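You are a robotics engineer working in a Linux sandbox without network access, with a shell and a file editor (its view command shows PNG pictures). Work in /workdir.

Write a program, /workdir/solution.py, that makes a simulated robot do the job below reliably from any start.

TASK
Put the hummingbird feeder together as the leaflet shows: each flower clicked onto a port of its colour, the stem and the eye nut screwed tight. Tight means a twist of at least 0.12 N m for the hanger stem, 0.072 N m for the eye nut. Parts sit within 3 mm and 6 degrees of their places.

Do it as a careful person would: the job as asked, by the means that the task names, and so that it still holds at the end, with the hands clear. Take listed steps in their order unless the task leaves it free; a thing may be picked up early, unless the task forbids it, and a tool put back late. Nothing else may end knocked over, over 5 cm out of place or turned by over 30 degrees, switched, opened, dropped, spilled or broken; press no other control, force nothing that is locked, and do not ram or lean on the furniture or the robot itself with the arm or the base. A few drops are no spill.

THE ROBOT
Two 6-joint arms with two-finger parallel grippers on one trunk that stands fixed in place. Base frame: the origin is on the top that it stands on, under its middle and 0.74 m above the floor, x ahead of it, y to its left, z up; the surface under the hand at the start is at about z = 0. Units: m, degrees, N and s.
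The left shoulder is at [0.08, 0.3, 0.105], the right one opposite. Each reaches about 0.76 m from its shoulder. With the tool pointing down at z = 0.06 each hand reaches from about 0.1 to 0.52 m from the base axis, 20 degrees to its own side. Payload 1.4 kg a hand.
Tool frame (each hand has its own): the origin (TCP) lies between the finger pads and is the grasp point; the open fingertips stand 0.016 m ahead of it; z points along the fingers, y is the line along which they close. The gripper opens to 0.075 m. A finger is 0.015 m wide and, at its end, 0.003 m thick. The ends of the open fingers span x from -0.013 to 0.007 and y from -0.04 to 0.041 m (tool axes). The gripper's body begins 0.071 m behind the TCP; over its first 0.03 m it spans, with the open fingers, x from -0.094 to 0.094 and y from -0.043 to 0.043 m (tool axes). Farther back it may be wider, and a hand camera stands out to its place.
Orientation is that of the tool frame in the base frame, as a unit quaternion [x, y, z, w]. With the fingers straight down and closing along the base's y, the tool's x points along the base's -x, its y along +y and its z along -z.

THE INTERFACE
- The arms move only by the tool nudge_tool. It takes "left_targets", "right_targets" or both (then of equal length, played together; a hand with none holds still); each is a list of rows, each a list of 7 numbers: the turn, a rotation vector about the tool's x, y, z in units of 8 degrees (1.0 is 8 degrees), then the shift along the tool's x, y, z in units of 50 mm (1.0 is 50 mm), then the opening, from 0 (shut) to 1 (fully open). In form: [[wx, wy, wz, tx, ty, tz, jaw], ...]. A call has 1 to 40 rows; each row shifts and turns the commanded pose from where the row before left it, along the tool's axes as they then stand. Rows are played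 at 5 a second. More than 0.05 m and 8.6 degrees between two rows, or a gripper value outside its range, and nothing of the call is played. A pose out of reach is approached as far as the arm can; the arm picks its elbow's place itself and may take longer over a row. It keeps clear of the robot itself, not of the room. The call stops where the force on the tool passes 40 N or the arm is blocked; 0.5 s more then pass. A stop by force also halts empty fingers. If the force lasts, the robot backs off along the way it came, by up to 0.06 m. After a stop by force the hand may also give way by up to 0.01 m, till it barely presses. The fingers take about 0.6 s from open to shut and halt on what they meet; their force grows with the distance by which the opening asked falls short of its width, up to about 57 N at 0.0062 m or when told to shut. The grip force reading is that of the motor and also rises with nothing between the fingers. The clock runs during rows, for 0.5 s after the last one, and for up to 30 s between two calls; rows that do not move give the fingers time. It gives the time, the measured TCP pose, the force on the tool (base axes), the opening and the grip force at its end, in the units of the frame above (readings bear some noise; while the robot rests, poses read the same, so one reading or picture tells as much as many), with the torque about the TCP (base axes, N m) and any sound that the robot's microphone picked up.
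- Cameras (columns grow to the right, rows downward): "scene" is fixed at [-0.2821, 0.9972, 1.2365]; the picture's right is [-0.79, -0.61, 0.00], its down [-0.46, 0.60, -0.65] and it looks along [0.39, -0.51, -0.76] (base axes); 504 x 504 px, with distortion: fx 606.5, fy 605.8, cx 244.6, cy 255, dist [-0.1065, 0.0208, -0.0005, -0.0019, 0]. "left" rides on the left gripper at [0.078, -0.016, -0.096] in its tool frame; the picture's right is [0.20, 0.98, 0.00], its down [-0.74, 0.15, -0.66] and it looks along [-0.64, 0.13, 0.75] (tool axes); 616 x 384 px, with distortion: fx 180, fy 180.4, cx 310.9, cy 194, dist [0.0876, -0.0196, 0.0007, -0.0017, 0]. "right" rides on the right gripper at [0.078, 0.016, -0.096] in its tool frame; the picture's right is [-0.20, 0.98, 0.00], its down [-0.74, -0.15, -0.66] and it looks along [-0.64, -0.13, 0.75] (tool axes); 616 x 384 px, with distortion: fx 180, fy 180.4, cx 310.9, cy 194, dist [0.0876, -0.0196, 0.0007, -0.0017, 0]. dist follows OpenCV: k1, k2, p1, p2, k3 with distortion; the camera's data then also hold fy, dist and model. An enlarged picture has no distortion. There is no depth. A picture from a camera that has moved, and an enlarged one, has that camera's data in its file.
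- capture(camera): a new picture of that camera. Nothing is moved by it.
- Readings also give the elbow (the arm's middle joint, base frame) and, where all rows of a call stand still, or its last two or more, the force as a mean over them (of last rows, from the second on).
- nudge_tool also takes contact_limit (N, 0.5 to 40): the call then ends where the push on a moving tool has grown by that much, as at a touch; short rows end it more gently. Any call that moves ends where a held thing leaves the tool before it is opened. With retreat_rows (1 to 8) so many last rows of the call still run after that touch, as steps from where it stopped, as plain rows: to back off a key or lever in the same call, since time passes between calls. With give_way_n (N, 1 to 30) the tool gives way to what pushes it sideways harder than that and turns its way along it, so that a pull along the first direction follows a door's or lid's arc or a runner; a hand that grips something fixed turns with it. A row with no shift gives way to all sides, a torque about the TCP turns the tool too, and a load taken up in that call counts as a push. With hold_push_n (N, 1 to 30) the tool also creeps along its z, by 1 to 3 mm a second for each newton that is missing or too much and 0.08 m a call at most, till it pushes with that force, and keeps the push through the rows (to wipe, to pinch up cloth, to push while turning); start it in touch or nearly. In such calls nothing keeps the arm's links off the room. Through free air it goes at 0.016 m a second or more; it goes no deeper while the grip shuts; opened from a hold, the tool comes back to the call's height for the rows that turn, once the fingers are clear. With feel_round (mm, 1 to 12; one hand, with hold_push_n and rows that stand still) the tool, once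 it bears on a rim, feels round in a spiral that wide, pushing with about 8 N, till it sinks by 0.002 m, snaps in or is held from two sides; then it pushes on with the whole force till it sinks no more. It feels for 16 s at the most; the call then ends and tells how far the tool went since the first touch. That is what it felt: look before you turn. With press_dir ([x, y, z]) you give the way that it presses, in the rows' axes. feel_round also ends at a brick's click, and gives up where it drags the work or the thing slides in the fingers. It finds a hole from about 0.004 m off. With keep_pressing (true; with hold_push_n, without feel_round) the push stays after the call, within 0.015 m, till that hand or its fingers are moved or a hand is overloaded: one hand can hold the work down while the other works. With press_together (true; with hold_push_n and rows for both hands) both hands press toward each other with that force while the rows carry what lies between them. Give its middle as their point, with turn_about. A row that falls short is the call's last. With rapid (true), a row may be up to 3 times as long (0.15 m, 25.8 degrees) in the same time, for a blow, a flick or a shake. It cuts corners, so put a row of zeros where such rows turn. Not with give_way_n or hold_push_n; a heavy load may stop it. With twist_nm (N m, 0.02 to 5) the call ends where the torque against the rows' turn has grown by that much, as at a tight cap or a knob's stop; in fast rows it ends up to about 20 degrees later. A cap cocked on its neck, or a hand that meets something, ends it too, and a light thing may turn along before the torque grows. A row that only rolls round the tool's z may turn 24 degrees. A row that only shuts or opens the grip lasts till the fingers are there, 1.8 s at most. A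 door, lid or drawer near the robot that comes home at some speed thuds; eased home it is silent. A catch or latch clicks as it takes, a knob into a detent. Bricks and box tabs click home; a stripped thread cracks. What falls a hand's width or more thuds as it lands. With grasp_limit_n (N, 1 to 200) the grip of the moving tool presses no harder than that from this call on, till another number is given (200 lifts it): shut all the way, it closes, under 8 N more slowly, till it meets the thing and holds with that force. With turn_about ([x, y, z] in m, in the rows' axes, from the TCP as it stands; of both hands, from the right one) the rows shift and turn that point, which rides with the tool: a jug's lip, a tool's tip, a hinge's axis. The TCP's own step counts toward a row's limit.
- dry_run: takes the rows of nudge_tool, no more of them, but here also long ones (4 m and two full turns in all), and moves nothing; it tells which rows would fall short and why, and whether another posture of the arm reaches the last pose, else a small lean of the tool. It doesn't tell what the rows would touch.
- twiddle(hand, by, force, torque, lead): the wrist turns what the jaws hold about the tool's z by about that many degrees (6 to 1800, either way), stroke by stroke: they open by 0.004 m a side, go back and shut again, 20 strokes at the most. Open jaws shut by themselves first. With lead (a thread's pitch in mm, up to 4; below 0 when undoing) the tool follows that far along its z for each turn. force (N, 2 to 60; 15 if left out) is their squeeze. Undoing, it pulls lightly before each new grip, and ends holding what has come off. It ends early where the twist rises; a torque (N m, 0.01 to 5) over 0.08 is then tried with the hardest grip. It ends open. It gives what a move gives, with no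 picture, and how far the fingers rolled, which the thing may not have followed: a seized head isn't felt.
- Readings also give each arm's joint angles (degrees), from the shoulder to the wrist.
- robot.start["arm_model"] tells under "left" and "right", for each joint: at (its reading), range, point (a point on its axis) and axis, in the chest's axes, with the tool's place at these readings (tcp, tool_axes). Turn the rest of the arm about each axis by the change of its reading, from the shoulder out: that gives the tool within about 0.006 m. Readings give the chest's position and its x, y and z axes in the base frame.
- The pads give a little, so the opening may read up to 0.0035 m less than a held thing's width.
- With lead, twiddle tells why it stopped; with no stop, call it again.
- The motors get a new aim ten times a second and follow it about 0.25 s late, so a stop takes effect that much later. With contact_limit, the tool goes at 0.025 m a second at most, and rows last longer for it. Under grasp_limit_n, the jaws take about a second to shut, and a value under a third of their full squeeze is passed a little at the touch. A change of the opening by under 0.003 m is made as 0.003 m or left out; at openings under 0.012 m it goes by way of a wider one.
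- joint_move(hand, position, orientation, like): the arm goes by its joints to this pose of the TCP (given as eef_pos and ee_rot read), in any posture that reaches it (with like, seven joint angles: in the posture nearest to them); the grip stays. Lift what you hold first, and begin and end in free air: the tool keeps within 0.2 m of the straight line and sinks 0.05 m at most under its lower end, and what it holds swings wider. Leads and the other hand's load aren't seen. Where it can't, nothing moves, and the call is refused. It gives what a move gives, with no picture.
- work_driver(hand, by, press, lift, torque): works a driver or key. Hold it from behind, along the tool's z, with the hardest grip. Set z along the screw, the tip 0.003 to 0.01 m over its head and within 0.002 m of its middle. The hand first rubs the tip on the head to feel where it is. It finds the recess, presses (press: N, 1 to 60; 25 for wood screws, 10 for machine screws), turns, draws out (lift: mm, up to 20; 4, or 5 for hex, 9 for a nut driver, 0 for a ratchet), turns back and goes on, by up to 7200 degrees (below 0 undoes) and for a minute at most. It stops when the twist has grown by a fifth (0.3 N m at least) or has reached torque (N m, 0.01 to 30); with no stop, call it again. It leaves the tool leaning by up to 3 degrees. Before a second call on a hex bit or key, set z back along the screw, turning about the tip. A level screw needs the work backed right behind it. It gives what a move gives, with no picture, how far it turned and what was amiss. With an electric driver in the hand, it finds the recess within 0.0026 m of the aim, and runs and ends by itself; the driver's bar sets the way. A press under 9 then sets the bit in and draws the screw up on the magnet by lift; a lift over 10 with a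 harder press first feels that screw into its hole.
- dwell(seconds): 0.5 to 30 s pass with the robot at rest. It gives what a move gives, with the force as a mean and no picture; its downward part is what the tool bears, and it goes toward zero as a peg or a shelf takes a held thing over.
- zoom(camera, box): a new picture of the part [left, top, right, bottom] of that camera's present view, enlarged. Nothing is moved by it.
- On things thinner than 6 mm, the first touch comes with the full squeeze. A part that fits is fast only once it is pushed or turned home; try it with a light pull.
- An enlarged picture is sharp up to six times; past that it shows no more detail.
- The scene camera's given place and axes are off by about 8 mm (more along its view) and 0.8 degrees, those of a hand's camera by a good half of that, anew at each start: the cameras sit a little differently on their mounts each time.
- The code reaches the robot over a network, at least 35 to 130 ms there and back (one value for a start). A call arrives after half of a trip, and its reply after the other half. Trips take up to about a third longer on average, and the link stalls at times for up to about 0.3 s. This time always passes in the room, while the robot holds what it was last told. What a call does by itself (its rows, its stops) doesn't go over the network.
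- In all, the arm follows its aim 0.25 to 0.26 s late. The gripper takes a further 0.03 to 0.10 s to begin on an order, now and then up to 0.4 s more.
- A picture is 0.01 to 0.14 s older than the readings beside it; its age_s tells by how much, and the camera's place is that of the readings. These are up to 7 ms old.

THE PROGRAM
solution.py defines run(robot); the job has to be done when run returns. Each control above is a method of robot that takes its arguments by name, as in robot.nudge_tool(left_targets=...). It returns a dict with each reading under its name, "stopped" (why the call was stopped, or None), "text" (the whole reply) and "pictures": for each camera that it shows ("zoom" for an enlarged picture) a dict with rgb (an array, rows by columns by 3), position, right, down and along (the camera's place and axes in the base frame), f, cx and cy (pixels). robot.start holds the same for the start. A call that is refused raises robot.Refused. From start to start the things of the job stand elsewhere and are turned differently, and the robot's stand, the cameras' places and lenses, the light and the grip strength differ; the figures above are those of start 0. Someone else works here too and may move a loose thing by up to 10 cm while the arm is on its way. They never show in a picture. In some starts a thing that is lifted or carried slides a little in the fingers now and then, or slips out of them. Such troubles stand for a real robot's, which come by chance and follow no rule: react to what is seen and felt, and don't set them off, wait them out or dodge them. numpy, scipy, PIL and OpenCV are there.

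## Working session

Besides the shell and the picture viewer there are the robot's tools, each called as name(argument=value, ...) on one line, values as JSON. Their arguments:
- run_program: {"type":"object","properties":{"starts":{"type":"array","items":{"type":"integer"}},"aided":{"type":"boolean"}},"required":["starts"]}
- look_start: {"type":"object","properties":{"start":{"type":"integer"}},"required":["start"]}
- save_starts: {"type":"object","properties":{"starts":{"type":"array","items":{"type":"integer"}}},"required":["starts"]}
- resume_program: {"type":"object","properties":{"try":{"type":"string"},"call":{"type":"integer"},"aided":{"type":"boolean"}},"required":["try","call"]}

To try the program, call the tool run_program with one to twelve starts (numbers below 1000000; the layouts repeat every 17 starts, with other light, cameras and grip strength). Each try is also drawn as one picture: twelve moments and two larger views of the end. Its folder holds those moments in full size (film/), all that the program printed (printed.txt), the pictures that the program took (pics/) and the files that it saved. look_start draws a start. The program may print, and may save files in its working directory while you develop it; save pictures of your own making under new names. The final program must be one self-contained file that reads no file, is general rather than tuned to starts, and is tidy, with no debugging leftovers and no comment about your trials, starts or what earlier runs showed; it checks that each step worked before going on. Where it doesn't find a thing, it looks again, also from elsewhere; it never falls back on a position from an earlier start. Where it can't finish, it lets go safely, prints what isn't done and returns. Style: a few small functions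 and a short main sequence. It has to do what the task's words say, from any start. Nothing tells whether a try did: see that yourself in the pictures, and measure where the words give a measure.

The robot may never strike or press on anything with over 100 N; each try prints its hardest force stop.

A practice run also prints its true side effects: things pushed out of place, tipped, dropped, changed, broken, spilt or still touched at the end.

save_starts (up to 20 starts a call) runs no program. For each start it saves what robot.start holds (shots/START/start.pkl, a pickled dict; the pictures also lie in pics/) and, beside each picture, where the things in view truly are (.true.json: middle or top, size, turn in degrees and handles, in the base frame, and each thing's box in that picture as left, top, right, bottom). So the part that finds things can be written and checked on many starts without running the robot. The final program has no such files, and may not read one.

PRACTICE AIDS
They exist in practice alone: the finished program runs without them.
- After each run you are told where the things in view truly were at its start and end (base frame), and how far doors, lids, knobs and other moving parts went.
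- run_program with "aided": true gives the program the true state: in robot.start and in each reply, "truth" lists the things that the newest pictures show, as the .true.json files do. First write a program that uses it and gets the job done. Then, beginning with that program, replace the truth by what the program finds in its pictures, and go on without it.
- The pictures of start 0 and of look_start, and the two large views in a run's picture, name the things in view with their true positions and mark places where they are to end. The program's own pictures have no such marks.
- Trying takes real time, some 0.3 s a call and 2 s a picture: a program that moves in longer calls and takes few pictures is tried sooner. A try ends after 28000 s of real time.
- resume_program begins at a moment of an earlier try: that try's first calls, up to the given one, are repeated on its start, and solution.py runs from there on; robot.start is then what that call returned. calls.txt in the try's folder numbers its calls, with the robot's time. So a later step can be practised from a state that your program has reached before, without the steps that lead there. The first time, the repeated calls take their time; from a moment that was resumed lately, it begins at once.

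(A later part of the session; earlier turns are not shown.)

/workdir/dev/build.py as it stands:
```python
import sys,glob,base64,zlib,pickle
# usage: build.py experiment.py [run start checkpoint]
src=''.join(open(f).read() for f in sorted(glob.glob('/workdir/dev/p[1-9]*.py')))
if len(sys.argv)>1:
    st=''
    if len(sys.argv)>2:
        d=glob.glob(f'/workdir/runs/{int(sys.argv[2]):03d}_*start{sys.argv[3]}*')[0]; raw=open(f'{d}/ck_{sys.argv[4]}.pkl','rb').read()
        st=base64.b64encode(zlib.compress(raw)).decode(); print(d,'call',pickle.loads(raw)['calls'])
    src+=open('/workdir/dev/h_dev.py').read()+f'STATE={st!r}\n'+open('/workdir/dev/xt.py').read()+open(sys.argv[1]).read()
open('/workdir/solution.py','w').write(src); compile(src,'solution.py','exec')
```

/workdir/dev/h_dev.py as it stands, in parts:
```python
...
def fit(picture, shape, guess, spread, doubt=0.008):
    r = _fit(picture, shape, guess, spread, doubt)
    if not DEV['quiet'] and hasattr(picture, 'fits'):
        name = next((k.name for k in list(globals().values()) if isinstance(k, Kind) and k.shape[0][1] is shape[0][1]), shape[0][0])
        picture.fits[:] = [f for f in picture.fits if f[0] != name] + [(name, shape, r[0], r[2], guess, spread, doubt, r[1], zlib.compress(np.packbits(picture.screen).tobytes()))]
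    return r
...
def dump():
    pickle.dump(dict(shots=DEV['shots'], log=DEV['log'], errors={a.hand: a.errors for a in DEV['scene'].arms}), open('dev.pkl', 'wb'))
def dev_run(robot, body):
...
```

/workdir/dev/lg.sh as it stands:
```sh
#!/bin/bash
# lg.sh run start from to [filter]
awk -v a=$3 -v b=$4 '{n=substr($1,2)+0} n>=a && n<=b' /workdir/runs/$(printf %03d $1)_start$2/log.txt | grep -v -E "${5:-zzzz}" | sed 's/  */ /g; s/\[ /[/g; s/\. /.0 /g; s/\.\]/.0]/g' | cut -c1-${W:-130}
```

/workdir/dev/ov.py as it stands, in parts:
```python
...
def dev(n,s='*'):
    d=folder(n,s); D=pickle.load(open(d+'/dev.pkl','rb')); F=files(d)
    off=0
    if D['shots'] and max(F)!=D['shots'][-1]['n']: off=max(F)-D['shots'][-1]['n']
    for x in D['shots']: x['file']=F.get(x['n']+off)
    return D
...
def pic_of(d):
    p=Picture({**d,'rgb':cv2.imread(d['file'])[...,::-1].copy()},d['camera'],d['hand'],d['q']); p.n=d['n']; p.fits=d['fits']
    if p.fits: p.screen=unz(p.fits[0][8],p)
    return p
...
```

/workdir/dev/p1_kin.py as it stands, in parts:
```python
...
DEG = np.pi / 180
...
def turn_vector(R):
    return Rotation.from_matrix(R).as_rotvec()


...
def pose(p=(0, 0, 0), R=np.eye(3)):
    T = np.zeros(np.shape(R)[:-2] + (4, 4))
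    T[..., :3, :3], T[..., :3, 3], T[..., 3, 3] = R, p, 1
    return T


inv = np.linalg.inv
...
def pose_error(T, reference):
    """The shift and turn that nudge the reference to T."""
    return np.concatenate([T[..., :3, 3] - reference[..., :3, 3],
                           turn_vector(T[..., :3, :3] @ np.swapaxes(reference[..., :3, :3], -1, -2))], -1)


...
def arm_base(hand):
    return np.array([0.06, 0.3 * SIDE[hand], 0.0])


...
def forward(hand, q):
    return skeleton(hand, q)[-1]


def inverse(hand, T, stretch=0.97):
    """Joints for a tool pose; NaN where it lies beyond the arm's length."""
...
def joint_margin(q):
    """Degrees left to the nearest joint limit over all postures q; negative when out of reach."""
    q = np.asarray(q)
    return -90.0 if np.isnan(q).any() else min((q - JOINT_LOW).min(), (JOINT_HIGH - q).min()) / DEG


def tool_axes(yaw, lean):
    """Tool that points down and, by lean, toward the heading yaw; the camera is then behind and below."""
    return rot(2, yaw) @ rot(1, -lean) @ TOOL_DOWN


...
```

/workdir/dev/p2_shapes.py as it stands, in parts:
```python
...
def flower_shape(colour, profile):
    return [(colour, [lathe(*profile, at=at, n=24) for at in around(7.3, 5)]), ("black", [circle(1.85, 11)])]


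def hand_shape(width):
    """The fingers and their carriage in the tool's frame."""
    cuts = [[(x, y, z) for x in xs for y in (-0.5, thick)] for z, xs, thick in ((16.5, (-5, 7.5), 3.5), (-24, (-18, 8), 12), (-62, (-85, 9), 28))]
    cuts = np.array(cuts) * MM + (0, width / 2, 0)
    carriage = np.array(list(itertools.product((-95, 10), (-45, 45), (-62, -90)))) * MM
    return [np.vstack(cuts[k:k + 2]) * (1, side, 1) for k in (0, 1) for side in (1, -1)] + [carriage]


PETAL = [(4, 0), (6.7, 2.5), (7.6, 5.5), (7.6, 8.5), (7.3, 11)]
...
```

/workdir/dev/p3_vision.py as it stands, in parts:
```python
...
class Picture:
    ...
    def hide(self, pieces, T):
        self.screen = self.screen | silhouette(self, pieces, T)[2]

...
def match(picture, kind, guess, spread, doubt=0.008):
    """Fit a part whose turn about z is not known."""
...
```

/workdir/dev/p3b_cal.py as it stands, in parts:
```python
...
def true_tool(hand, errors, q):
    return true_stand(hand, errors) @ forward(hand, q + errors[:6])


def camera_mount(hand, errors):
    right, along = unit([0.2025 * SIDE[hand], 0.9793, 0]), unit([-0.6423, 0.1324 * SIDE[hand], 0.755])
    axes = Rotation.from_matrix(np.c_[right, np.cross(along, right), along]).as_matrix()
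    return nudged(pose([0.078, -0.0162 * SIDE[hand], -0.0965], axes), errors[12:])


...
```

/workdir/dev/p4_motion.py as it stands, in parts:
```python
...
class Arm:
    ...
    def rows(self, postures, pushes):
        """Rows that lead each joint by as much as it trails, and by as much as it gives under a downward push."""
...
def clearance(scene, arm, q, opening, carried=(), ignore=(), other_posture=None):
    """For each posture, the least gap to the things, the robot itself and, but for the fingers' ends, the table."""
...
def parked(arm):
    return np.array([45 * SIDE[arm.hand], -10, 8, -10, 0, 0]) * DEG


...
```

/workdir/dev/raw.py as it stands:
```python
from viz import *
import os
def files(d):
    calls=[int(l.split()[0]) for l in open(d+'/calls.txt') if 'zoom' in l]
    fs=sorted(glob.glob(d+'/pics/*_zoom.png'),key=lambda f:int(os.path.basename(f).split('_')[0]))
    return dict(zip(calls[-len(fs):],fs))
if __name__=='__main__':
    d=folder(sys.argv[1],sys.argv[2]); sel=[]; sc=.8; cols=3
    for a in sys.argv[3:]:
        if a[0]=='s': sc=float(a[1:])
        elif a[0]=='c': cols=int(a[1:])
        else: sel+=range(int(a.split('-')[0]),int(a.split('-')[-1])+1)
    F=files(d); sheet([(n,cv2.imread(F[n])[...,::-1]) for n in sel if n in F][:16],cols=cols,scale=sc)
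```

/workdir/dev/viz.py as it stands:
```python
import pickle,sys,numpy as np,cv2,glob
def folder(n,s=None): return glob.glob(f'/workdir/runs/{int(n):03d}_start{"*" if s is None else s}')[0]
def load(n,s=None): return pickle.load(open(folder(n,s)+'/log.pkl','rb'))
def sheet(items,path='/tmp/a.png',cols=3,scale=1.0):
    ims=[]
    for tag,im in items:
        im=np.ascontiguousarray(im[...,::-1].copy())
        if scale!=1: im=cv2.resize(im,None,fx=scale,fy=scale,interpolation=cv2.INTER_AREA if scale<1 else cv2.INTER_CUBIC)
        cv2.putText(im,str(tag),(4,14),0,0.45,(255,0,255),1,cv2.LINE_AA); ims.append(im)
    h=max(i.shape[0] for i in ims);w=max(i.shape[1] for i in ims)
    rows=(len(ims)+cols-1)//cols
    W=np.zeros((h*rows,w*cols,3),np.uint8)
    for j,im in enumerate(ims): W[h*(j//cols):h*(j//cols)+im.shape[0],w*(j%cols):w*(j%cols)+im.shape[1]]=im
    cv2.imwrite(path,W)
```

```bash
cd /workdir/dev; python3 raw.py 23 28 124 151 331 358 684 712 739 773 s0.75 c3
```

```text
(no output)
```

View /tmp/a.png

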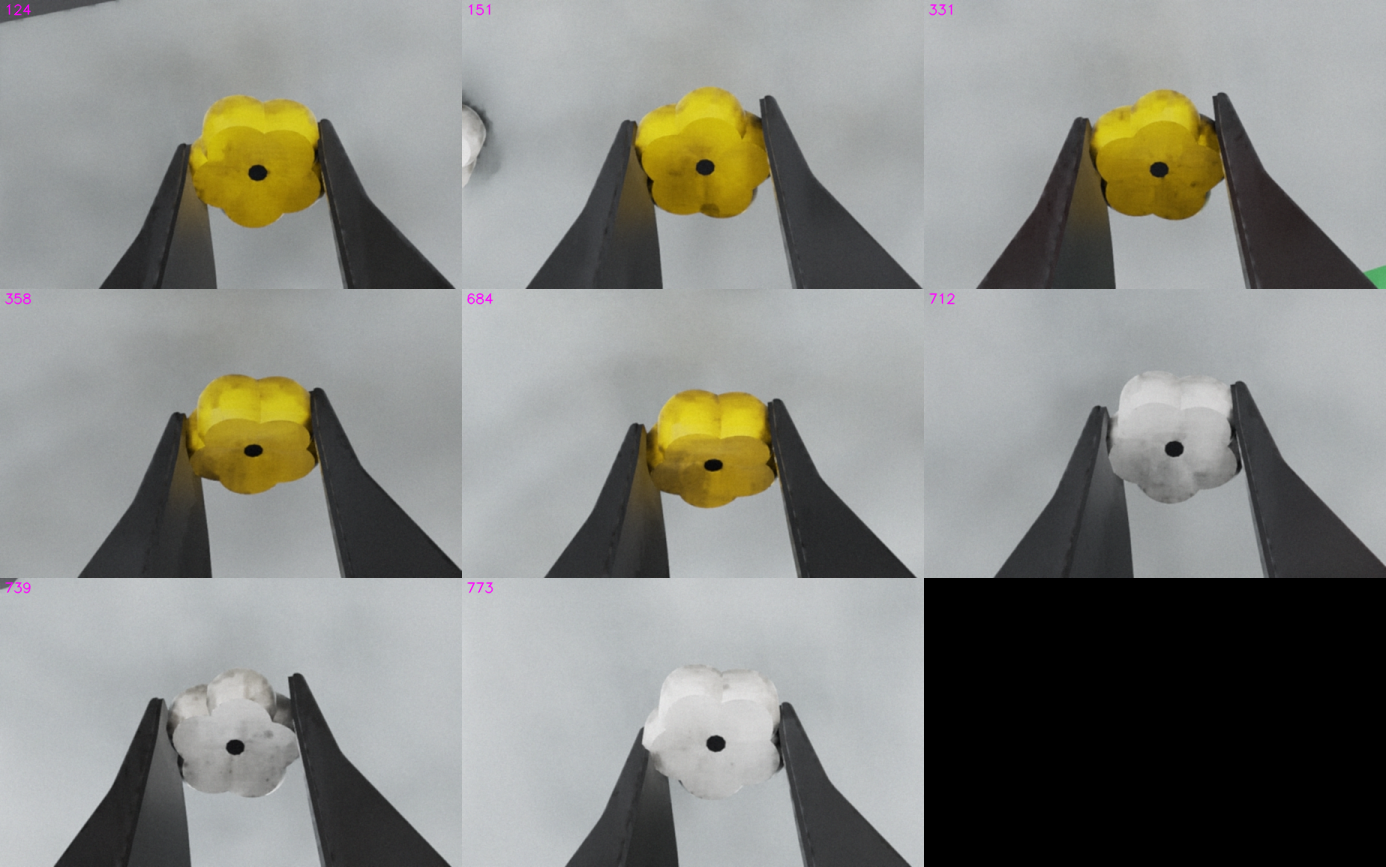

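```bash
cd /workdir/dev; cat > t36.py <<'E'
from ov import *
num=lambda t:[float(v) for v in re.findall(r'-?\d+\.?\d*',t)]
def attempts(run,s):
    D=dev(run,s); out=[]; cur=None; seen=set()
    for l in open(folder(run,s)+'/log.txt'):
        m=re.match(r'\[(\d+) (\d+)s\] (.*)',l)
        if not m: continue
        n,x=int(m[1]),m[3]
        if x.startswith('held'): held=(n,num(x.split('width')[1])[1:4])
        if x.startswith('picked') and n not in seen:
            seen.add(n); cur=dict(n=n,name=' '.join(x.split()[1:3]),lean=int(x.split()[-1]),taps=[]) if 'flower' in x else None
            if cur: out.append(cur)
        if cur and x.startswith('tap'): cur['taps'].append([held[0],*num(x)[:3],99])
        if cur and x.startswith('press 9'): cur['taps'][-1][-1]=num(x)[3]
        if x.startswith(('CK','FAILED')): cur=None
    return D,out
def heldfit(D,n,colour,spread=(.004,.004,.004,.05,.05,.2)):
    x=[x for x in D['shots'] if x['n']==n][0]; p=pic_of(x); T0=[f for f in x['fits'] if f[0]=='black'][0][2]
    p.screen=np.zeros_like(p.screen); p.hide(hand_shape(x['width']),true_tool(x['hand'],E[x['hand']],x['q'],)) if 0 else None
    tool=x['camera']@inv(camera_mount(x['hand'],E[x['hand']])); p.hide(hand_shape(x['width']),tool)
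    shape=flower_shape(colour,PETAL); T=T0
    for d in (.002,.001): T,C,sc=fit(p,shape,T,spread,d)
    return p,shape,T0,T,C,sc
if __name__=='__main__':
  for s in map(int,sys.argv[1:]):
    D,A=attempts(23,s); E=pickle.load(open(f'/tmp/E{s}.pkl','rb'))
    for a in A:
        if not a['taps']: continue
        col=a['name'].split()[0]; p,sh,T0,T,C,sc=heldfit(D,a['n'],col); e=pose_error(T,T0)
        row='%d %d %s%d zoom dz %.1f(%.1f) tilt %.0f %.0f sc %.2f'%(s,a['n'],col[0],a['lean'],e[2]*1e3,C[2,2]**.5*1e3,e[3]/DEG,e[4]/DEG,sc)
        for t in a['taps'][:2]:
            p,sh,T0,T,C,sc=heldfit(D,t[0],col); e=pose_error(T,T0)
            row+=' || tap %.1f/%.1f dz %.1f(%.1f) -> %.1f tilt %.0f %.0f sc %.2f'%(t[3],t[4],e[2]*1e3,C[2,2]**.5*1e3,t[3]+e[2]*1e3,e[3]/DEG,e[4]/DEG,sc)
        print(row,flush=True)
E
python3 t36.py 17 18 19 20 21 24 28 30
```

```text
17 154 y1 zoom dz -7.5(0.2) tilt 1 -1 sc 0.97 || tap 13.5/12.1 dz -6.2(0.6) -> 7.3 tilt -0 -1 sc 0.88 || tap 13.2/12.1 dz -6.4(0.5) -> 6.8 tilt -1 0 sc 0.96
17 381 y1 zoom dz -6.8(0.2) tilt -1 -0 sc 0.99 || tap 12.8/11.9 dz -5.5(0.7) -> 7.3 tilt -1 -2 sc 0.89 || tap 13.3/12.4 dz -7.0(0.7) -> 6.3 tilt 1 -0 sc 0.91
17 579 y1 zoom dz -7.0(0.2) tilt 0 -1 sc 0.96 || tap 13.0/12.2 dz -5.5(0.6) -> 7.5 tilt 1 -1 sc 0.85 || tap 13.3/12.5 dz -5.6(0.6) -> 7.7 tilt -0 -1 sc 0.88
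17 805 y1 zoom dz -7.7(0.2) tilt -0 -1 sc 0.98 || tap 13.8/12.3 dz -7.5(0.7) -> 6.3 tilt 1 -2 sc 0.89 || tap 13.6/12.5 dz -6.8(0.7) -> 6.8 tilt -1 -2 sc 0.96
17 1040 y1 zoom dz -7.0(0.2) tilt 0 -1 sc 0.99 || tap 13.2/12.1 dz -6.1(0.7) -> 7.1 tilt 1 -2 sc 0.96 || tap 13.2/12.2 dz -6.0(0.7) -> 7.2 tilt 1 0 sc 0.89
17 1238 y0 zoom dz -7.7(0.2) tilt -0 -1 sc 0.97 || tap 14.0/12.7 dz -7.1(0.7) -> 6.9 tilt 0 -3 sc 0.91 || tap 22.2/21.3 dz -7.0(0.7) -> 15.2 tilt 1 -0 sc 0.96
18 153 y0 zoom dz -0.8(0.2) tilt -2 1 sc 0.94 || tap 10.5/9.7 dz -3.8(0.7) -> 6.7 tilt -0 -3 sc 0.80 || tap 10.9/9.9 dz -2.8(0.5) -> 8.1 tilt -2 -3 sc 0.80
18 307 y0 zoom dz -0.5(0.2) tilt -2 1 sc 0.97 || tap 6.0/2.4 dz -3.9(0.7) -> 2.1 tilt 4 -5 sc 0.76
18 345 y31 zoom dz -3.5(0.1) tilt -3 -6 sc 0.90 || tap 9.2/5.3 dz -6.4(0.7) -> 2.8 tilt 4 -5 sc 0.91 || tap 9.2/5.8 dz -6.6(1.1) -> 2.6 tilt -14 16 sc 0.83
18 733 y1 zoom dz -1.4(0.2) tilt -1 -1 sc 0.93 || tap 7.4/-0.5 dz -0.5(0.6) -> 6.9 tilt -2 -1 sc 0.86
18 766 w23 zoom dz -4.3(0.2) tilt 6 -1 sc 0.90 || tap 10.4/3.7 dz -1.8(0.6) -> 8.6 tilt -2 -1 sc 0.91
18 804 w16 zoom dz -2.5(0.2) tilt -2 2 sc 0.56 || tap 8.9/8.0 dz -0.9(0.7) -> 8.0 tilt 4 2 sc 0.52 || tap 9.1/8.0 dz -5.5(0.7) -> 3.6 tilt 2 7 sc 0.53
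18 964 w24 zoom dz -5.1(0.2) tilt -4 -3 sc 0.49 || tap 8.7/7.4 dz -1.1(0.5) -> 7.6 tilt 5 -3 sc 0.62 || tap 8.4/7.2 dz -1.0(0.5) -> 7.4 tilt 4 1 sc 0.57
18 1201 w0 zoom dz -1.8(0.2) tilt -5 2 sc 0.63 || tap 8.3/6.9 dz 0.6(0.7) -> 8.9 tilt -3 -3 sc 0.73 || tap 6.2/-0.3 dz 1.7(0.5) -> 7.9 tilt -3 -1 sc 0.75
19 126 y0 zoom dz -0.1(0.2) tilt -1 0 sc 0.98 || tap 5.4/-1.4 dz 1.2(0.5) -> 6.6 tilt -1 -4 sc 0.79
19 152 y1 zoom dz 0.4(0.2) tilt -0 0 sc 1.00 || tap 8.8/7.6 dz -1.3(0.6) -> 7.5 tilt -2 -2 sc 0.83 || tap 7.6/3.8 dz -0.4(0.6) -> 7.2 tilt -2 -2 sc 0.81
19 188 y0 zoom dz 1.1(0.2) tilt -1 -0 sc 0.99 || tap 8.1/7.0 dz 0.1(0.7) -> 8.2 tilt -0 0 sc 0.76 || tap 7.8/4.9 dz 3.1(0.6) -> 10.9 tilt 1 -1 sc 0.80
19 294 w1 zoom dz -0.1(0.2) tilt -6 -1 sc 0.66 || tap 10.3/9.7 dz -1.7(0.7) -> 8.6 tilt -1 -2 sc 0.83 || tap 8.4/2.0 dz -2.3(0.6) -> 6.1 tilt -3 -0 sc 0.84
19 357 w9 zoom dz 1.8(0.3) tilt -2 -1 sc 0.69 || tap 6.3/2.2 dz 3.8(0.7) -> 10.1 tilt -3 -0 sc 0.84
19 384 w24 zoom dz -1.4(0.2) tilt 0 -3 sc 0.57 || tap 6.4/5.6 dz 1.5(0.4) -> 7.9 tilt 5 -2 sc 0.76 || tap 5.8/2.1 dz 1.0(0.4) -> 6.8 tilt 7 -3 sc 0.70
20 140 y0 zoom dz -3.2(0.2) tilt -2 -1 sc 0.98 || tap 9.8/8.7 dz -3.3(0.6) -> 6.5 tilt 2 -1 sc 0.94 || tap 9.8/8.9 dz -4.1(0.6) -> 5.7 tilt 1 -2 sc 0.84
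20 253 y1 zoom dz -3.9(0.2) tilt -2 -1 sc 0.96 || tap 10.2/9.2 dz -4.1(0.6) -> 6.1 tilt 2 -1 sc 0.92 || tap 10.1/9.3 dz -4.1(0.7) -> 6.0 tilt 1 -1 sc 0.84
20 352 y33 zoom dz -3.9(0.2) tilt -0 -6 sc 0.52 || tap 4.3/2.9 dz -4.2(0.8) -> 0.1 tilt 3 -2 sc 0.82
20 384 y1 zoom dz -3.0(0.2) tilt -0 -1 sc 0.96 || tap 9.5/8.3 dz -4.0(0.7) -> 5.5 tilt 1 2 sc 0.83 || tap 9.9/8.1 dz -1.4(0.6) -> 8.5 tilt 0 0 sc 0.87
20 509 w1 zoom dz -4.3(0.2) tilt 2 -4 sc 0.78 || tap 11.6/10.8 dz -3.1(0.5) -> 8.5 tilt 1 -0 sc 0.84 || tap 11.4/10.3 dz -4.4(0.5) -> 7.0 tilt 1 -1 sc 0.80
20 765 w0 zoom dz -3.2(0.2) tilt 0 0 sc 0.68 || tap 10.8/9.7 dz -3.7(0.6) -> 7.1 tilt 1 -2 sc 0.76 || tap 10.7/9.6 dz -2.4(0.5) -> 8.3 tilt 1 -2 sc 0.85
20 979 w1 zoom dz -2.2(0.2) tilt 2 -0 sc 0.71 || tap 9.5/8.6 dz -2.1(0.5) -> 7.4 tilt 2 -2 sc 0.83 || tap 9.6/8.8 dz -1.3(0.5) -> 8.3 tilt 1 -1 sc 0.85
20 1077 w32 zoom dz -6.1(0.1) tilt 5 -2 sc 0.45 || tap 3.0/1.2 dz -1.1(0.5) -> 1.9 tilt 3 -2 sc 0.70
20 1123 w32 zoom dz -7.3(0.1) tilt -5 -7 sc 0.64 || tap 10.6/8.3 dz -3.5(0.5) -> 7.1 tilt 5 -3 sc 0.88 || tap 9.5/7.2 dz -0.6(0.5) -> 8.9 tilt 1 -2 sc 0.75
21 104 y16 zoom dz 0.7(0.1) tilt -3 -2 sc 0.97 || tap 6.0/2.7 dz 0.4(0.4) -> 6.4 tilt 4 -3 sc 0.94
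21 131 y0 zoom dz 0.4(0.2) tilt -1 -0 sc 0.97 || tap 5.4/2.8 dz -0.3(0.6) -> 5.1 tilt 1 -2 sc 0.85
21 158 y16 zoom dz 0.2(0.1) tilt -4 -1 sc 0.97 || tap 6.8/4.1 dz -0.1(0.5) -> 6.7 tilt 2 -3 sc 0.94
21 184 w0 zoom dz -6.2(0.2) tilt -5 4 sc 0.58 || tap 6.7/4.0 dz 0.8(0.4) -> 7.5 tilt 1 -1 sc 0.89
21 211 w0 zoom dz -9.6(0.2) tilt -5 7 sc 0.59 || tap 6.9/2.3 dz 2.5(0.4) -> 9.4 tilt -0 -1 sc 0.89
21 251 w32 zoom dz -0.6(0.1) tilt -6 -3 sc 0.65 || tap 7.9/6.5 dz 0.4(0.4) -> 8.3 tilt 4 -4 sc 0.78 || tap 7.8/6.2 dz -2.4(0.5) -> 5.4 tilt 4 -7 sc 0.81
21 481 w0 zoom dz 1.4(0.2) tilt -7 -4 sc 0.71 || tap 5.8/2.0 dz 1.4(0.6) -> 7.2 tilt -2 -1 sc 0.79
24 321 y0 zoom dz -4.3(0.2) tilt -2 1 sc 0.97 || tap 10.4/9.6 dz -7.2(0.6) -> 3.2 tilt 4 -3 sc 0.79 || tap 10.4/9.9 dz -5.0(0.6) -> 5.4 tilt 2 -3 sc 0.78
24 577 y0 zoom dz -3.4(0.2) tilt -2 -1 sc 0.94 || tap 9.8/8.8 dz -2.7(0.5) -> 7.1 tilt 1 -2 sc 0.87 || tap 9.9/8.9 dz -3.9(0.6) -> 6.0 tilt 1 -4 sc 0.82
24 700 y0 zoom dz -3.3(0.2) tilt -2 -0 sc 0.95 || tap 9.8/8.8 dz -4.3(0.6) -> 5.5 tilt 1 -4 sc 0.83 || tap 9.5/8.6 dz -3.0(0.6) -> 6.5 tilt 1 -3 sc 0.84
24 927 y0 zoom dz -4.1(0.2) tilt -1 -1 sc 0.94 || tap 9.9/8.9 dz -8.2(0.6) -> 1.7 tilt -1 -6 sc 0.77 || tap 10.7/9.3 dz -3.4(0.5) -> 7.3 tilt -1 -3 sc 0.89
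24 1064 y0 zoom dz -4.4(0.2) tilt -1 -1 sc 0.94 || tap 9.8/8.9 dz -5.1(0.6) -> 4.7 tilt -2 -3 sc 0.75 || tap 10.6/9.6 dz -3.0(0.4) -> 7.6 tilt -1 -2 sc 0.96
28 124 y1 zoom dz -0.5(0.2) tilt -1 -1 sc 0.96 || tap 6.8/3.1 dz -3.2(0.6) -> 3.6 tilt 3 -3 sc 0.80
28 151 y1 zoom dz -0.7(0.2) tilt -1 1 sc 0.94 || tap 10.5/8.9 dz -1.9(0.7) -> 8.6 tilt -1 -3 sc 0.77 || tap 10.3/8.9 dz -5.8(0.7) -> 4.5 tilt -1 -5 sc 0.75
28 331 y1 zoom dz 1.0(0.2) tilt -2 -0 sc 0.95 || tap 4.0/0.5 dz 2.8(0.6) -> 6.8 tilt -1 -2 sc 0.87
28 358 y15 zoom dz -1.0(0.2) tilt -2 -3 sc 0.99 || tap 10.4/8.8 dz -1.9(0.7) -> 8.5 tilt 2 -1 sc 0.85 || tap 10.2/8.8 dz -2.0(0.6) -> 8.2 tilt 1 -2 sc 0.98
28 684 y16 zoom dz 1.2(0.2) tilt -2 -3 sc 0.99 || tap 6.1/2.7 dz 0.8(0.6) -> 6.9 tilt 3 -2 sc 0.89
28 712 w1 zoom dz 0.6(0.3) tilt -5 0 sc 0.63 || tap 6.4/3.7 dz 2.1(0.5) -> 8.5 tilt 2 0 sc 0.87
28 739 w1 zoom dz -4.4(0.3) tilt -2 9 sc 0.62 || tap 6.1/2.3 dz 4.1(0.7) -> 10.2 tilt 1 -1 sc 0.77
28 773 w1 zoom dz -3.7(0.2) tilt -2 1 sc 0.61 || tap 5.9/3.5 dz 4.2(0.5) -> 10.1 tilt -1 -1 sc 0.86
30 113 y0 zoom dz 0.7(0.2) tilt -1 1 sc 0.98 || tap 5.5/2.3 dz -1.3(0.5) -> 4.2 tilt 2 -4 sc 0.79
30 142 y1 zoom dz 2.0(0.2) tilt -1 1 sc 0.96 || tap 5.0/0.7 dz 2.7(0.7) -> 7.7 tilt -3 -1 sc 0.75
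30 169 y8 zoom dz 1.2(0.1) tilt -2 -1 sc 0.98 || tap 5.7/2.0 dz 2.9(0.5) -> 8.6 tilt 1 0 sc 0.86
30 205 w8 zoom dz -3.4(0.2) tilt -9 -2 sc 0.62 || tap 4.6/3.6 dz 5.5(0.4) -> 10.1 tilt 2 -2 sc 0.83
30 244 w1 zoom dz 1.3(0.2) tilt -1 3 sc 0.64 || tap 4.9/2.0 dz -3.6(0.6) -> 1.3 tilt 6 -5 sc 0.71
30 269 w1 zoom dz 4.0(0.4) tilt -5 -2 sc 0.58 || tap 4.1/1.1 dz 5.2(0.6) -> 9.3 tilt 1 -1 sc 0.87
30 310 w16 zoom dz 3.4(0.1) tilt 0 4 sc 0.60 || tap 5.2/2.2 dz 3.5(0.6) -> 8.7 tilt -1 -1 sc 0.50
```

```bash
cd /workdir/dev; cat > t37.py <<'E'
import sys,re,numpy as np,glob
num=lambda t:[float(v) for v in re.findall(r'-?\d+\.?\d*',t)]
for d in sorted(glob.glob(f'/workdir/runs/023_start*')):
    s=d.split('start')[1]; prev=None; name=''; out=[]; last=''
    for l in open(d+'/log.txt'):
        m=re.match(r'\[(\d+) (\d+)s\] (.*)',l)
        if not m: continue
        x=m[3]
        if x.startswith('held'):
            g=np.array(num(x.split('width')[1])[:4])
            if prev is not None and abs(g-prev).max()>(.6 if 'flower' in name else 2): out.append('%s %s %s %s'%(m[1],name[:8],last,np.round(g-prev,1)))
            prev=g; last=''
        if x.startswith('picked'): name=' '.join(x.split()[1:3])
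        if x.startswith(('travel','tap')): last=x[:3]
        if x.startswith(('CK','FAILED')): prev=None
    print(s,len(out),' ; '.join(out[:14]))
E
python3 t37.py
```

```text
17 0 
18 84 155 yellow f tra [-0.4  2.4  0.4  0. ] ; 367 yellow f tap [ 0.  -2.7 -1.1  1.7] ; 370 yellow f  [ 0.  -3.9 -0.3  2.3] ; 378 yellow f tap [ 0.  -2.5  3.9  1.6] ; 381 yellow f  [ 0.   0.5 -4.7 -0.4] ; 385 yellow f  [ 0.  -0.7 -4.4  0.4] ; 388 yellow f  [ 0.  -0.4  5.1  0.3] ; 392 yellow f  [ 0.   3.9  2.9 -2.3] ; 395 yellow f  [ 0.  -3.6  1.1  2.2] ; 403 yellow f tap [ 0.   0.3 -6.  -0.3] ; 406 yellow f  [ 0.   1.  -3.8 -0.6] ; 410 yellow f  [ 0.   1.6  5.5 -1. ] ; 413 yellow f  [ 0.  -1.8 -1.3  1.1] ; 417 yellow f  [ 0.  -2.6 -3.4  1.6]
19 5 154 yellow f tra [0.  2.1 0.3 0.1] ; 190 yellow f tra [-0.4  1.9  0.2  0. ] ; 296 white fl tra [ 0.   1.7 -0.4  0. ] ; 445 hanger s tra [0.  0.7 1.1 2.7] ; 592 ant moat tra [-0.3  1.  -0.4  4.2]
20 5 354 yellow f tra [ 0.   0.7  0.  -0.5] ; 356 yellow f  [ 0.   1.1  0.8 -0.7] ; 359 yellow f  [ 0.   2.9  3.7 -1.8] ; 1167 white fl tap [ 0.   2.5  1.9 -1.5] ; 1170 white fl  [ 0.   0.7 -1.2 -0.5]
21 3 291 white fl  [ 0.   2.   0.4 -1.3] ; 542 hanger s  [ 0.   1.4 -0.4 -3.4] ; 545 hanger s  [ 0.  -1.8  0.6  3.8]
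22 0 
23 0 
24 0 
25 3 264 yellow f  [ 0.  -0.3 -1.1  0.2] ; 272 yellow f tap [ 0.  -0.1  1.3  0.1] ; 275 yellow f  [ 0.  -0.2 -1.   0.1]
28 6 89 cover ri  [ 0.  -0.1  0.   2.8] ; 153 yellow f tra [0.  2.5 0.4 0.1] ; 238 yellow f  [-0.4  1.9  0.4  0. ] ; 360 yellow f tra [-0.4  2.7  0.3 -0.8] ; 810 sealing  tra [ 0.   2.5 -0.7  0. ] ; 1019 eye nut tra [-0.4 -2.2  0.2  1.7]
30 3 69 cover ri tra [-0.3 -0.1  0.   4.8] ; 115 yellow f tra [ 0.   0.6 -0.1  0. ] ; 312 white fl tra [ 0.   2.4  0.2 -0.7]
31 0 
```

```bash
cd /workdir/dev; for s in 17 18 19 20 21 23 25 28 30 31; do echo "== $s"; grep '~' ../runs/023_start$s/log.txt | grep -v snap | cut -c1-330 | awk '!seen[substr($0,index($0,"~"),60)]++' | head -7; done
```

```text
== 17
[79 121s]   ~ nudge_tool stopped in row 3 (left hand): the held thing left the tool; the commanded pose is now the measured one stopped in row 3 (left hand): the held thing left the tool; the commanded pose is now the measured one
[363 448s]   ~ nudge_tool None right hand out of reach, approached as far as the arm can: row 2 (row 2: joint 6 at its end (1 is at the shoulder); short by 0.005 m and 1.0 degrees)
    ~~~~^^^^^^^
    ~~~~~^^^^^^^
    ~~~~~~~^^^^^^^^^^^
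    ~~~~~~^^^^^^^^^^^^^^^^^^
    ~~~~~^^^^^^^^^^^^^^^^^^^^^^^^^
== 18
[756 908s]   ~ nudge_tool stopped in row 14 (right hand): the arm was blocked (arm near the robot's body); the commanded pose is now the measured one stopped in row 14 (right hand): the arm was blocked (arm near the robot's body); the commanded pose is now the measured one
[758 909s]   ~ nudge_tool None right hand out of reach, approached as far as the arm can: row 3 (row 3: the arm would meet the robot's body; short by 0.008 m and 2.0 degrees)
    ~~~~^^^^^^^
    ~~~~~^^^^^^^
    ~~~~~~~^^^^^^^^^^^
    ~~~~~~^^^^^^^^^^^^^^^^^^^^^^^^^^^^^^^^^^^^^^^^^^^^^^^^^^^^^^
== 19
[338 429s]   ~ nudge_tool None right hand out of reach, approached as far as the arm can: row 2 (row 2: the arm would meet the robot's body; short by 0.01 m and 2.0 degrees)
[347 438s]   ~ nudge_tool stopped in row 3 (right hand): the arm was blocked (arm near the robot's body); the commanded pose is now the measured one stopped in row 3 (right hand): the arm was blocked (arm near the robot's body); the commanded pose is now the measured one
    ~~~~^^^^^^^
    ~~~~~^^^^^^^
    ~~~~~~~^^^^^^^^^^^
    ~~~~~~^^^^^^^^^^^^^
    ~~~~^^^^^^^^^^^^^^^^^^^^^^^^^
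== 20
    ~~~~^^^^^^^
    ~~~~~^^^^^^^
    ~~~~~~~^^^^^^^^^^^
    ~~~~~~^^^^^^^^^^^^^^^^^^
    ~~~~~^^^^^^^^^^^^^^^^^^^^^^^^^
    ~~~~~^^^^^^^^^^^^^^^^^^^^^^^^^^^
== 21
[175 234s]   ~ nudge_tool stopped in row 23 (right hand): the arm was blocked (arm near the robot's body); the commanded pose is now the measured one stopped in row 23 (right hand): the arm was blocked (arm near the robot's body); the commanded pose is now the measured one
[694 905s]   ~ nudge_tool stopped in row 7 (left hand): the held thing left the tool; the commanded pose is now the measured one stopped in row 7 (left hand): the held thing left the tool; the commanded pose is now the measured one
[744 998s]   ~ nudge_tool None right hand out of reach, approached as far as the arm can: row 6 (row 6: the arm would meet the robot's body; short by 0.007 m and 1.0 degrees)
    ~~~~^^^^^^^
    ~~~~~^^^^^^^
    ~~~~~~~^^^^^^^^^^^
    ~~~~~~^^^^^^^^^^^^^
== 23
[141 188s]   ~ nudge_tool stopped in row 4 (right hand): the arm was blocked (hand on something outside); the commanded pose is now the measured one stopped in row 4 (right hand): the arm was blocked (hand on something outside); the commanded pose is now the measured one
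    ~~~~^^^^^^^
    ~~~~~^^^^^^^
    ~~~~~~~^^^^^^^^^^^
    ~~~~~~^^^^^^^^^^^^^^^^^^
       ~~~~~^^^^^^^^^^^^^^^^^^
    ~~~~~^^^^^^^^^^^^^
== 25
[295 401s]   ~ nudge_tool stopped in row 4 (right hand): the arm was blocked; the commanded pose is now the measured one stopped in row 4 (right hand): the arm was blocked; the commanded pose is now the measured one
    ~~~~^^^^^^^
    ~~~~~^^^^^^^
    ~~~~~~~^^^^^^^^^^^
    ~~~~~~^^^^^^^^^^^^^^^^^^
       ~~~~~^^^^^^^^^^^^^^^^^^
                      ~~~~~^^^^^^^^^^^^^^^^^
== 28
    ~~~~^^^^^^^
    ~~~~~^^^^^^^
    ~~~~~~~^^^^^^^^^^^
    ~~~~~~^^^^^^^^^^^^^
    ~~~~~~^^^^^^^^^^^^^^^^^^^^^^^^^^^
== 30
[105 144s]   ~ nudge_tool None right hand out of reach, approached as far as the arm can: row 1 (row 1: the arm would meet the robot's body; short by 0.007 m and 1.0 degrees)
[652 926s]   ~ nudge_tool None left hand out of reach, approached as far as the arm can: row 8 (row 8: joint 4 at its end (1 is at the shoulder); short by 0.003 m and 1.0 degrees)
[655 936s]   ~ nudge_tool stopped in row 1 (left hand): the force on the tool passed its limit at 40 N (the readings are from after the stop); the commanded pose is now the measured one stopped in row 1 (left hand): the force on the tool passed its limit at 40 N (the readings are from after the stop); the commanded pose is now t
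[671 961s]   ~ nudge_tool stopped in row 24 (left hand): the held thing left the tool; the commanded pose is now the measured one heard: thud | stopped in row 24 (left hand): the held thing left the tool; the commanded pose is now the measured one
    ~~~~^^^^^^^
    ~~~~~^^^^^^^
    ~~~~~~~^^^^^^^^^^^
== 31
[125 164s]   ~ nudge_tool stopped in row 7 (right hand): the arm was blocked (arm near the robot's body); the commanded pose is now the measured one stopped in row 7 (right hand): the arm was blocked (arm near the robot's body); the commanded pose is now the measured one
[127 165s]   ~ nudge_tool None right hand out of reach, approached as far as the arm can: row 3 (row 3: the arm would meet the robot's body; short by 0.003 m and 1.0 degrees)
[152 197s]   ~ nudge_tool stopped in row 10 (right hand): the arm was blocked (arm near the robot's body); the commanded pose is now the measured one stopped in row 10 (right hand): the arm was blocked (arm near the robot's body); the commanded pose is now the measured one
    ~~~~^^^^^^^
    ~~~~~^^^^^^^
    ~~~~~~~^^^^^^^^^^^
```

```bash
cd /workdir/dev; W=130 ./lg.sh 23 31 120 165 'creep|held|basin|~'; echo; W=130 ./lg.sh 23 19 332 360 'creep|held|basin|~'; echo;  W=130 ./lg.sh 23 21 170 186 'creep|held|basin|~';  echo;  W=130 ./lg.sh 23 18 750 768 'creep|held|basin|~'; echo;  W=130 ./lg.sh 23 30 100 114 'creep|held|basin|~'
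```

```text
[120 157s] press 16 [0.2 0.7 -3.1] tilt [0.2 0.4] F [1.5, 0.2, 18.0]
[121 159s] click True [0.5 -0.2 -1.6] tilt [0.1 0.3] F [1.3, 2.5, 4.3]
[124 162s] CK 4 mount yellow flower real 362 cpu 24
[125 164s] travel right [47.0 -28.0 51.0 -21.0 1.0 56.0] lean 0
[126 164s] look yellow flower True [164.9 -235.7 1.5] tilt [0.0 -0.0]
[128 165s] look yellow flower True [165.5 -235.7 0.4] tilt [-0.0 -0.0]
[135 174s] picked yellow flower right [165.5 -236.0 ] lean 0
[136 178s] travel right [74.0 31.0 -17.0 -13.0 2.0 48.0] lean 1
[137 178s] bring right [74.0 31.0 -17.0 -13.0 1.0 48.0] lean 1 w 26.1
[144 185s] aligned [0.0 0.0] [-0.0 0.3 9.6] tilt [-0.0 0.0] F [-0.3, -2.7, 0.4]
[145 186s] tap [0.5 0.6 4.8] tilt [-0.3 -0.0 ] F [0.4, 2.4, 5.6]
[146 188s] press 9 [0.6 0.6 1.9] tilt [-0.0 0.0] F [-0.6, -1.0, 10.1]
[147 189s] press 16 [-0.3 1.3 -3.9] tilt [0.1 0.3] F [-0.7, -0.5, 15.6]
[148 191s] click True [1.4 -0.3 -1.9] tilt [-0.1 0.4] F [-1.2, -3.6, 0.7]
[151 194s] CK 5 mount yellow flower real 438 cpu 25
[152 197s] travel right [96.0 -28.0 49.0 -28.0 -2.0 -30.0] lean 15
[153 197s] look yellow flower True [29.9 -161.2 1.5] tilt [-0.0 -0.0]
[155 198s] look yellow flower True [29.7 -161.2 1.3] tilt [-0.0 -0.0]
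[162 206s] FAILED: the yellow flower was not caught
[163 207s] travel right [102.0 -34.0 42.0 -14.0 -3.0 -36.0] lean 8
[164 207s] look yellow flower True [29.4 -161.2 1.8] tilt [-0.0 -0.0]

[334 421s] CK 7 mount white flower real 1021 cpu 31
[335 425s] travel left [45.0 -10.0 8.0 -10.0 0.0 0.0] lean 15
[336 428s] travel right [8.0 -31.0 53.0 -22.0 -0.0 -29.0] lean 2
[337 428s] look white flower True [156.4 -261.8 6.9] tilt [-0.0 0.0]
[339 429s] look white flower True [156.4 -262.1 6.7] tilt [-0.0 0.0]
[346 436s] FAILED: the white flower was not caught
[347 438s] travel right [6.0 -25.0 47.0 -14.0 4.0 -29.0] lean 1
[348 438s] look white flower True [156.7 -262.2 7.0 ] tilt [-0.0 0.0]
[350 439s] look white flower True [156.9 -262.4 6.1] tilt [-0.0 0.0]
[357 447s] picked white flower right [158.0 -263.3] lean 9
[358 450s] travel right [44.0 24.0 -5.0 -14.0 7.0 -58.0] lean 9
[359 450s] bring right [44.0 25.0 -5.0 -14.0 7.0 -58.0] lean 9 w 26.4

[170 224s] press 16 [-2.3 0.4 -2.0 ] tilt [-1.7 -2.1] F [0.3, 1.1, 11.9]
[171 226s] click True [-0.8 0.8 0.2] tilt [-2.0 -2.3] F [-1.5, -2.6, -1.4]
[174 229s] CK 6 mount yellow flower real 515 cpu 25
[175 234s] travel right [-105.0 -20.0 46.0 -25.0 -0.0 -38.0] lean 1
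[176 234s] look white flower True [40.6 -445.6 3.6] tilt [0.0 0.0]
[178 236s] look white flower True [40.2 -445.7 2.8] tilt [0.0 0.0]
[184 243s] picked white flower right [39.2 -446.0 ] lean 0
[185 250s] travel right [57.0 24.0 -6.0 -17.0 2.0 2.0] lean 0
[186 250s] bring right [57.0 24.0 -5.0 -18.0 2.0 2.0] lean 0 w 26.3

[750 899s] tap [0.3 0.7 7.4] tilt [0.0 0.2] F [1.7, 0.3, 4.7]
[751 900s] press 9 [-0.2 0.2 -0.5] tilt [0.2 0.6] F [0.0, -0.4, 8.4]
[752 902s] click True [0.1 0.7 0.5] tilt [0.1 0.3] F [0.5, -2.2, 1.9]
[755 904s] CK 6 mount yellow flower real 2286 cpu 66
[756 908s] travel right [-60.0 -10.0 49.0 -16.0 11.0 -26.0] lean 22
[757 908s] look white flower True [140.1 -336.7 8.2] tilt [0.0 0.0]
[759 909s] look white flower True [139.6 -336.8 7.6] tilt [0.0 0.0]
[766 918s] picked white flower right [139.4 -337.0 ] lean 23
[767 926s] travel right [80.0 20.0 7.0 -16.0 -21.0 65.0] lean 25
[768 926s] bring right [80.0 20.0 8.0 -16.0 -21.0 65.0] lean 25 w 26.0

[102 138s] put down
[102 138s] CK 3 centre_feeder real 299 cpu 22
[103 143s] travel right [-99.0 -22.0 47.0 -27.0 -0.0 39.0] lean 1
[104 143s] look yellow flower True [11.7 -429.8 1.1] tilt [-0.0 0.0]
[106 144s] look yellow flower True [12.5 -430.8 -0.3] tilt [-0.0 0.0]
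[113 153s] picked yellow flower right [12.2 -430.1] lean 0
[114 159s] travel right [61.0 19.0 -0.0 -21.0 1.0 2.0] lean 0
```

```bash
cd /workdir; grep -l dry_run runs/*/calls.txt | head; for f in $(grep -l dry_run runs/*/calls.txt | head -3); do d=$(dirname $f); grep -c dry_run $f; head -c 1500 $d/printed.txt; echo; done; ls dev
```

```text
runs/003_start0/calls.txt
1
/workdir/runs/003_start0 2
wall 0.83 [] 0.8 [0.3974, 0.294, 0.1146] [-0.001, 1.0, -0.007, -0.007] [-0.2, 0.4, -0.2] None
time_s: 0.8
left_eef_pos: [0.3974, 0.294, 0.1146]
left_ee_rot: [-0.001, 1.0, -0.007, -0.007]
left_contact_force: [-0.2, 0.4, -0.2]
left_mean force: [0.0, 0.14, -0.42]
left_torque: [0.03, 0.03, -0.01]
left_width: 0.075
left_grasp_force: 0.1
left_joint angles: [0.6, 25.3, 0.0, 76.1, 79.4, 89.2, 0.7]
left_elbow: [0.1931, 0.2991, 0.3442]
right_eef_pos: [0.3976, -0.2947, 0.1222]
right_ee_rot: [0.003, 1.0, 0.006, -0.01]
right_contact_force: [0.4, -0.3, 0.3]
right_mean force: [-0.31, 0.06, 0.07]
right_torque: [0.02, 0.01, 0.0]
right_width: 0.075
right_grasp_force: 0.0
right_joint angles: [0.5, 25.8, 0.0, 73.7, 81.7, 89.3, 0.8]
right_elbow: [0.1951, -0.2991, 0.3429]
left joints allow a turn about the tool's z of: [120.0, -120.0]
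chest position: [-0.0, 0.0001, 0.105]
chest axes: [[1.0, 0.0, 0.0], [0.0, 1.0, 0.0], [0.0, 0.0, 1.0]]
wall 0.95 [] 1.6 [0.4017, 0.2936, 0.1517] [-0.001, 1.0, -0.007, 0.011] [-3.6, -0.3, -1.3] None
wall 1.16 [] 2.9 [0.3965, 0.2939, 0.1528] [-0.001, 1.0, -0.007, 0.0] [-2.6, 0.9, -1.7] None
wall 1.15 [] 3.9 [0.2953, 0.2948, 0.155] [-0.001, 1.0, -0.007, -0.009] [1.7, 0.1, 2.1] None
wall 1.21 [] 5.1 [0.2977, 0.2947, 0.153] [-0.001, 1.0, -0.007, -0.004] [1.6, -1.1, 1.5] None
wall 1.75 [] 5.9 [0.2976, 0.295, 0.153] [-0.002, 1.0, -0.007, -0.004] [1.8, -0.7, 0.4] None
wall 0.88 [] 6.8 [0.2976, 0.2951, 0.153] [-0.002, 1.0, -0.007, -0.004] [-0.3, -1.2
build.py
dv.py
e1.py
e2.py
e3.py
e4.py
explib.py
fit0.py
g1.py
g10.py
g11.py
g2.py
g3.py
g3b.py
g4.py
g5.py
g6.py
g7.py
g8.py
g9.py
h_dev.py
kfit.py
kin.py
lay.py
lg.sh
old.py
old_motion0.py
ov.py
p1_kin.py
p2_shapes.py
p3_vision.py
p3b_cal.py
p4_motion.py
p5_scene.py
p6_pick.py
p7_mount.py
p8_main.py
pics4.pkl
pnp4.pkl
pnp7_2.pkl
pnp7_5.pkl
pnp7_9.pkl
raw.py
sm.py
t1.py
t10.py
t11.py
t12.py
t13.py
t14.py
t15.py
t16.py
t17.py
t18.py
t19.py
t2.py
t20.py
t21.py
t22.py
t3.py
t30.py
t31.py
t32.py
t33.py
t34.py
t35.py
t36.py
t37.py
t4.py
t5.py
t6.py
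t7.py
t8.py
t9.py
taps.py
viz.py
x1.py
x2.py
x3.py
x4.py
x5.py
x6.py
x7.py
x8.py
x9.py
xall.py
xt.py
```

```bash
cd /workdir/dev; cat > x10.py <<'E'
def body(scene):
    arm=scene.right; rng=np.random.default_rng(1); out=[]; rb=arm.robot._r; t0=_time.time()
    while len(out)<1500 and _time.time()-t0<420:
        az=rng.uniform(-125,125)*DEG; r=rng.uniform(.08,.24) if rng.random()<.75 else rng.uniform(.2,.36); p=arm_base('right')+[r*np.cos(az),r*np.sin(az),rng.uniform(.015,.08)]
        if r>.24: az=rng.uniform(60,125)*DEG; p[:2]=arm_base('right')[:2]+[r*np.cos(az),r*np.sin(az)]
        T=pose(p,tool_axes(az+rng.uniform(-110,110)*DEG,rng.uniform(-24,40)*DEG)); q=inverse('right',T)
        if joint_margin(q)<3: continue
        gap=clearance(scene,arm,q,.04,other_posture=parked(scene.left))[0]
        if not -.012<gap<.03: continue
        mid=np.array([q[0],0,10*DEG,-12*DEG,0,q[5]]); Q=[*np.linspace(arm.q,mid,6)[1:],*np.linspace(mid,q,6)[1:]]; rows=[]; A=forward('right',arm.q); w=rng.choice([.04,.075])
        for x in Q:
            B=forward('right',x); st=inv(A)@B; A=B; rows.append(np.r_[turn_vector(st[:3,:3])/(8*DEG),st[:3,3]/.05,w/.075].tolist())
        try: r=rb.dry_run(right_targets=rows); out.append((q,w,gap,r['text']))
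        except rb.Refused as e: out.append((q,w,gap,'REF '+str(e)))
        if len(out)<4: print(out[-1],r.keys())
    pickle.dump(out,open('dry.pkl','wb')); print(len(out))
def run(robot):
    def b(scene): scene.leaflet=pose([.9,0,0]); body(scene)
    dev_run(robot,b)
E
python3 build.py x10.py
```

```text
(no output)
```

run_program(starts=[0])

```text
start 0: the program ran to its end; ended at 127 s after 1108 calls; force stops 0; side effects: none; picture: runs/024_start0/film.png
truly, at the start (base frame, m): nectar basin middle [0.288, 0.194, 0.042], turned -93.0 degrees; perch ring middle [0.297, 0.489, 0.006], turned -83.0 degrees; feeder cover middle [0.279, -0.076, 0.011], turned -96.0 degrees; sealing ring middle [0.01, 0.469, 0.004], turned -52.0 degrees; rain guard middle [0.457, 0.111, 0.014], turned -86.0 degrees; ant moat middle [0.441, -0.027, 0.013], turned -74.0 degrees; yellow feeding flower middle [0.575, -0.065, 0.006], turned 72.0 degrees; white feeding flower middle [0.045, -0.117, 0.006], turned -17.0 degrees; yellow feeding flower middle [0.327, -0.225, 0.006], turned -50.0 degrees; white feeding flower middle [0.155, 0.148, 0.006], turned -115.0 degrees; yellow feeding flower middle [0.457, -0.183, 0.006], turned 39.0 degrees; white feeding flower middle [0.069, 0.102, 0.006], turned -110.0 degrees; hanger stem middle [0.295, 0.66, 0.061], turned -90.0 degrees; eye nut middle [0.425, 0.733, 0.013], turned 108.0 degrees; leaflet middle [0.614, 0.452, 0.133], turned -85.0 degrees; notched upright middle [0.365, -0.715, 0.043], turned -82.0 degrees
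truly, at the end (base frame, m): nectar basin middle [0.288, 0.194, 0.042], turned -93.0 degrees; perch ring middle [0.297, 0.489, 0.006], turned -83.0 degrees; feeder cover middle [0.279, -0.076, 0.011], turned -96.0 degrees; sealing ring middle [0.01, 0.469, 0.004], turned -52.0 degrees; rain guard middle [0.457, 0.111, 0.014], turned -86.0 degrees; ant moat middle [0.441, -0.027, 0.013], turned -74.0 degrees; yellow feeding flower middle [0.575, -0.065, 0.006], turned 72.0 degrees; white feeding flower middle [0.045, -0.117, 0.006], turned -17.0 degrees; yellow feeding flower middle [0.327, -0.225, 0.006], turned -50.0 degrees; white feeding flower middle [0.155, 0.148, 0.006], turned -115.0 degrees; yellow feeding flower middle [0.457, -0.183, 0.006], turned 39.0 degrees; white feeding flower middle [0.069, 0.102, 0.006], turned -110.0 degrees; hanger stem middle [0.295, 0.66, 0.061], turned -90.0 degrees; eye nut middle [0.425, 0.733, 0.013], turned 108.0 degrees; leaflet middle [0.614, 0.452, 0.133], turned -85.0 degrees; notched upright middle [0.365, -0.715, 0.043], turned -82.0 degrees
(array([ 1.5, -0.3,  1. , -0.7,  0.1,  0.9]), np.float64(0.075), np.float64(0.02108751787861098), 'every row is in reach') dict_keys(['stopped', 'text', 'every row is in reach', 'pictures'])
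(array([ 1.1, -0. ,  0.7, -0.5,  0. , -0.2]), np.float64(0.04), np.float64(0.0283601176199899), 'every row is in reach') dict_keys(['stopped', 'text', 'every row is in reach', 'pictures'])
(array([ 0.2, -0.2,  0.7, -0.2, -0. ,  0. ]), np.float64(0.04), np.float64(-0.011371243578484416), 'every row is in reach') dict_keys(['stopped', 'text', 'every row is in reach', 'pictures'])
1108
last CK None fails 0 real 420 cpu 5 rss 100
```

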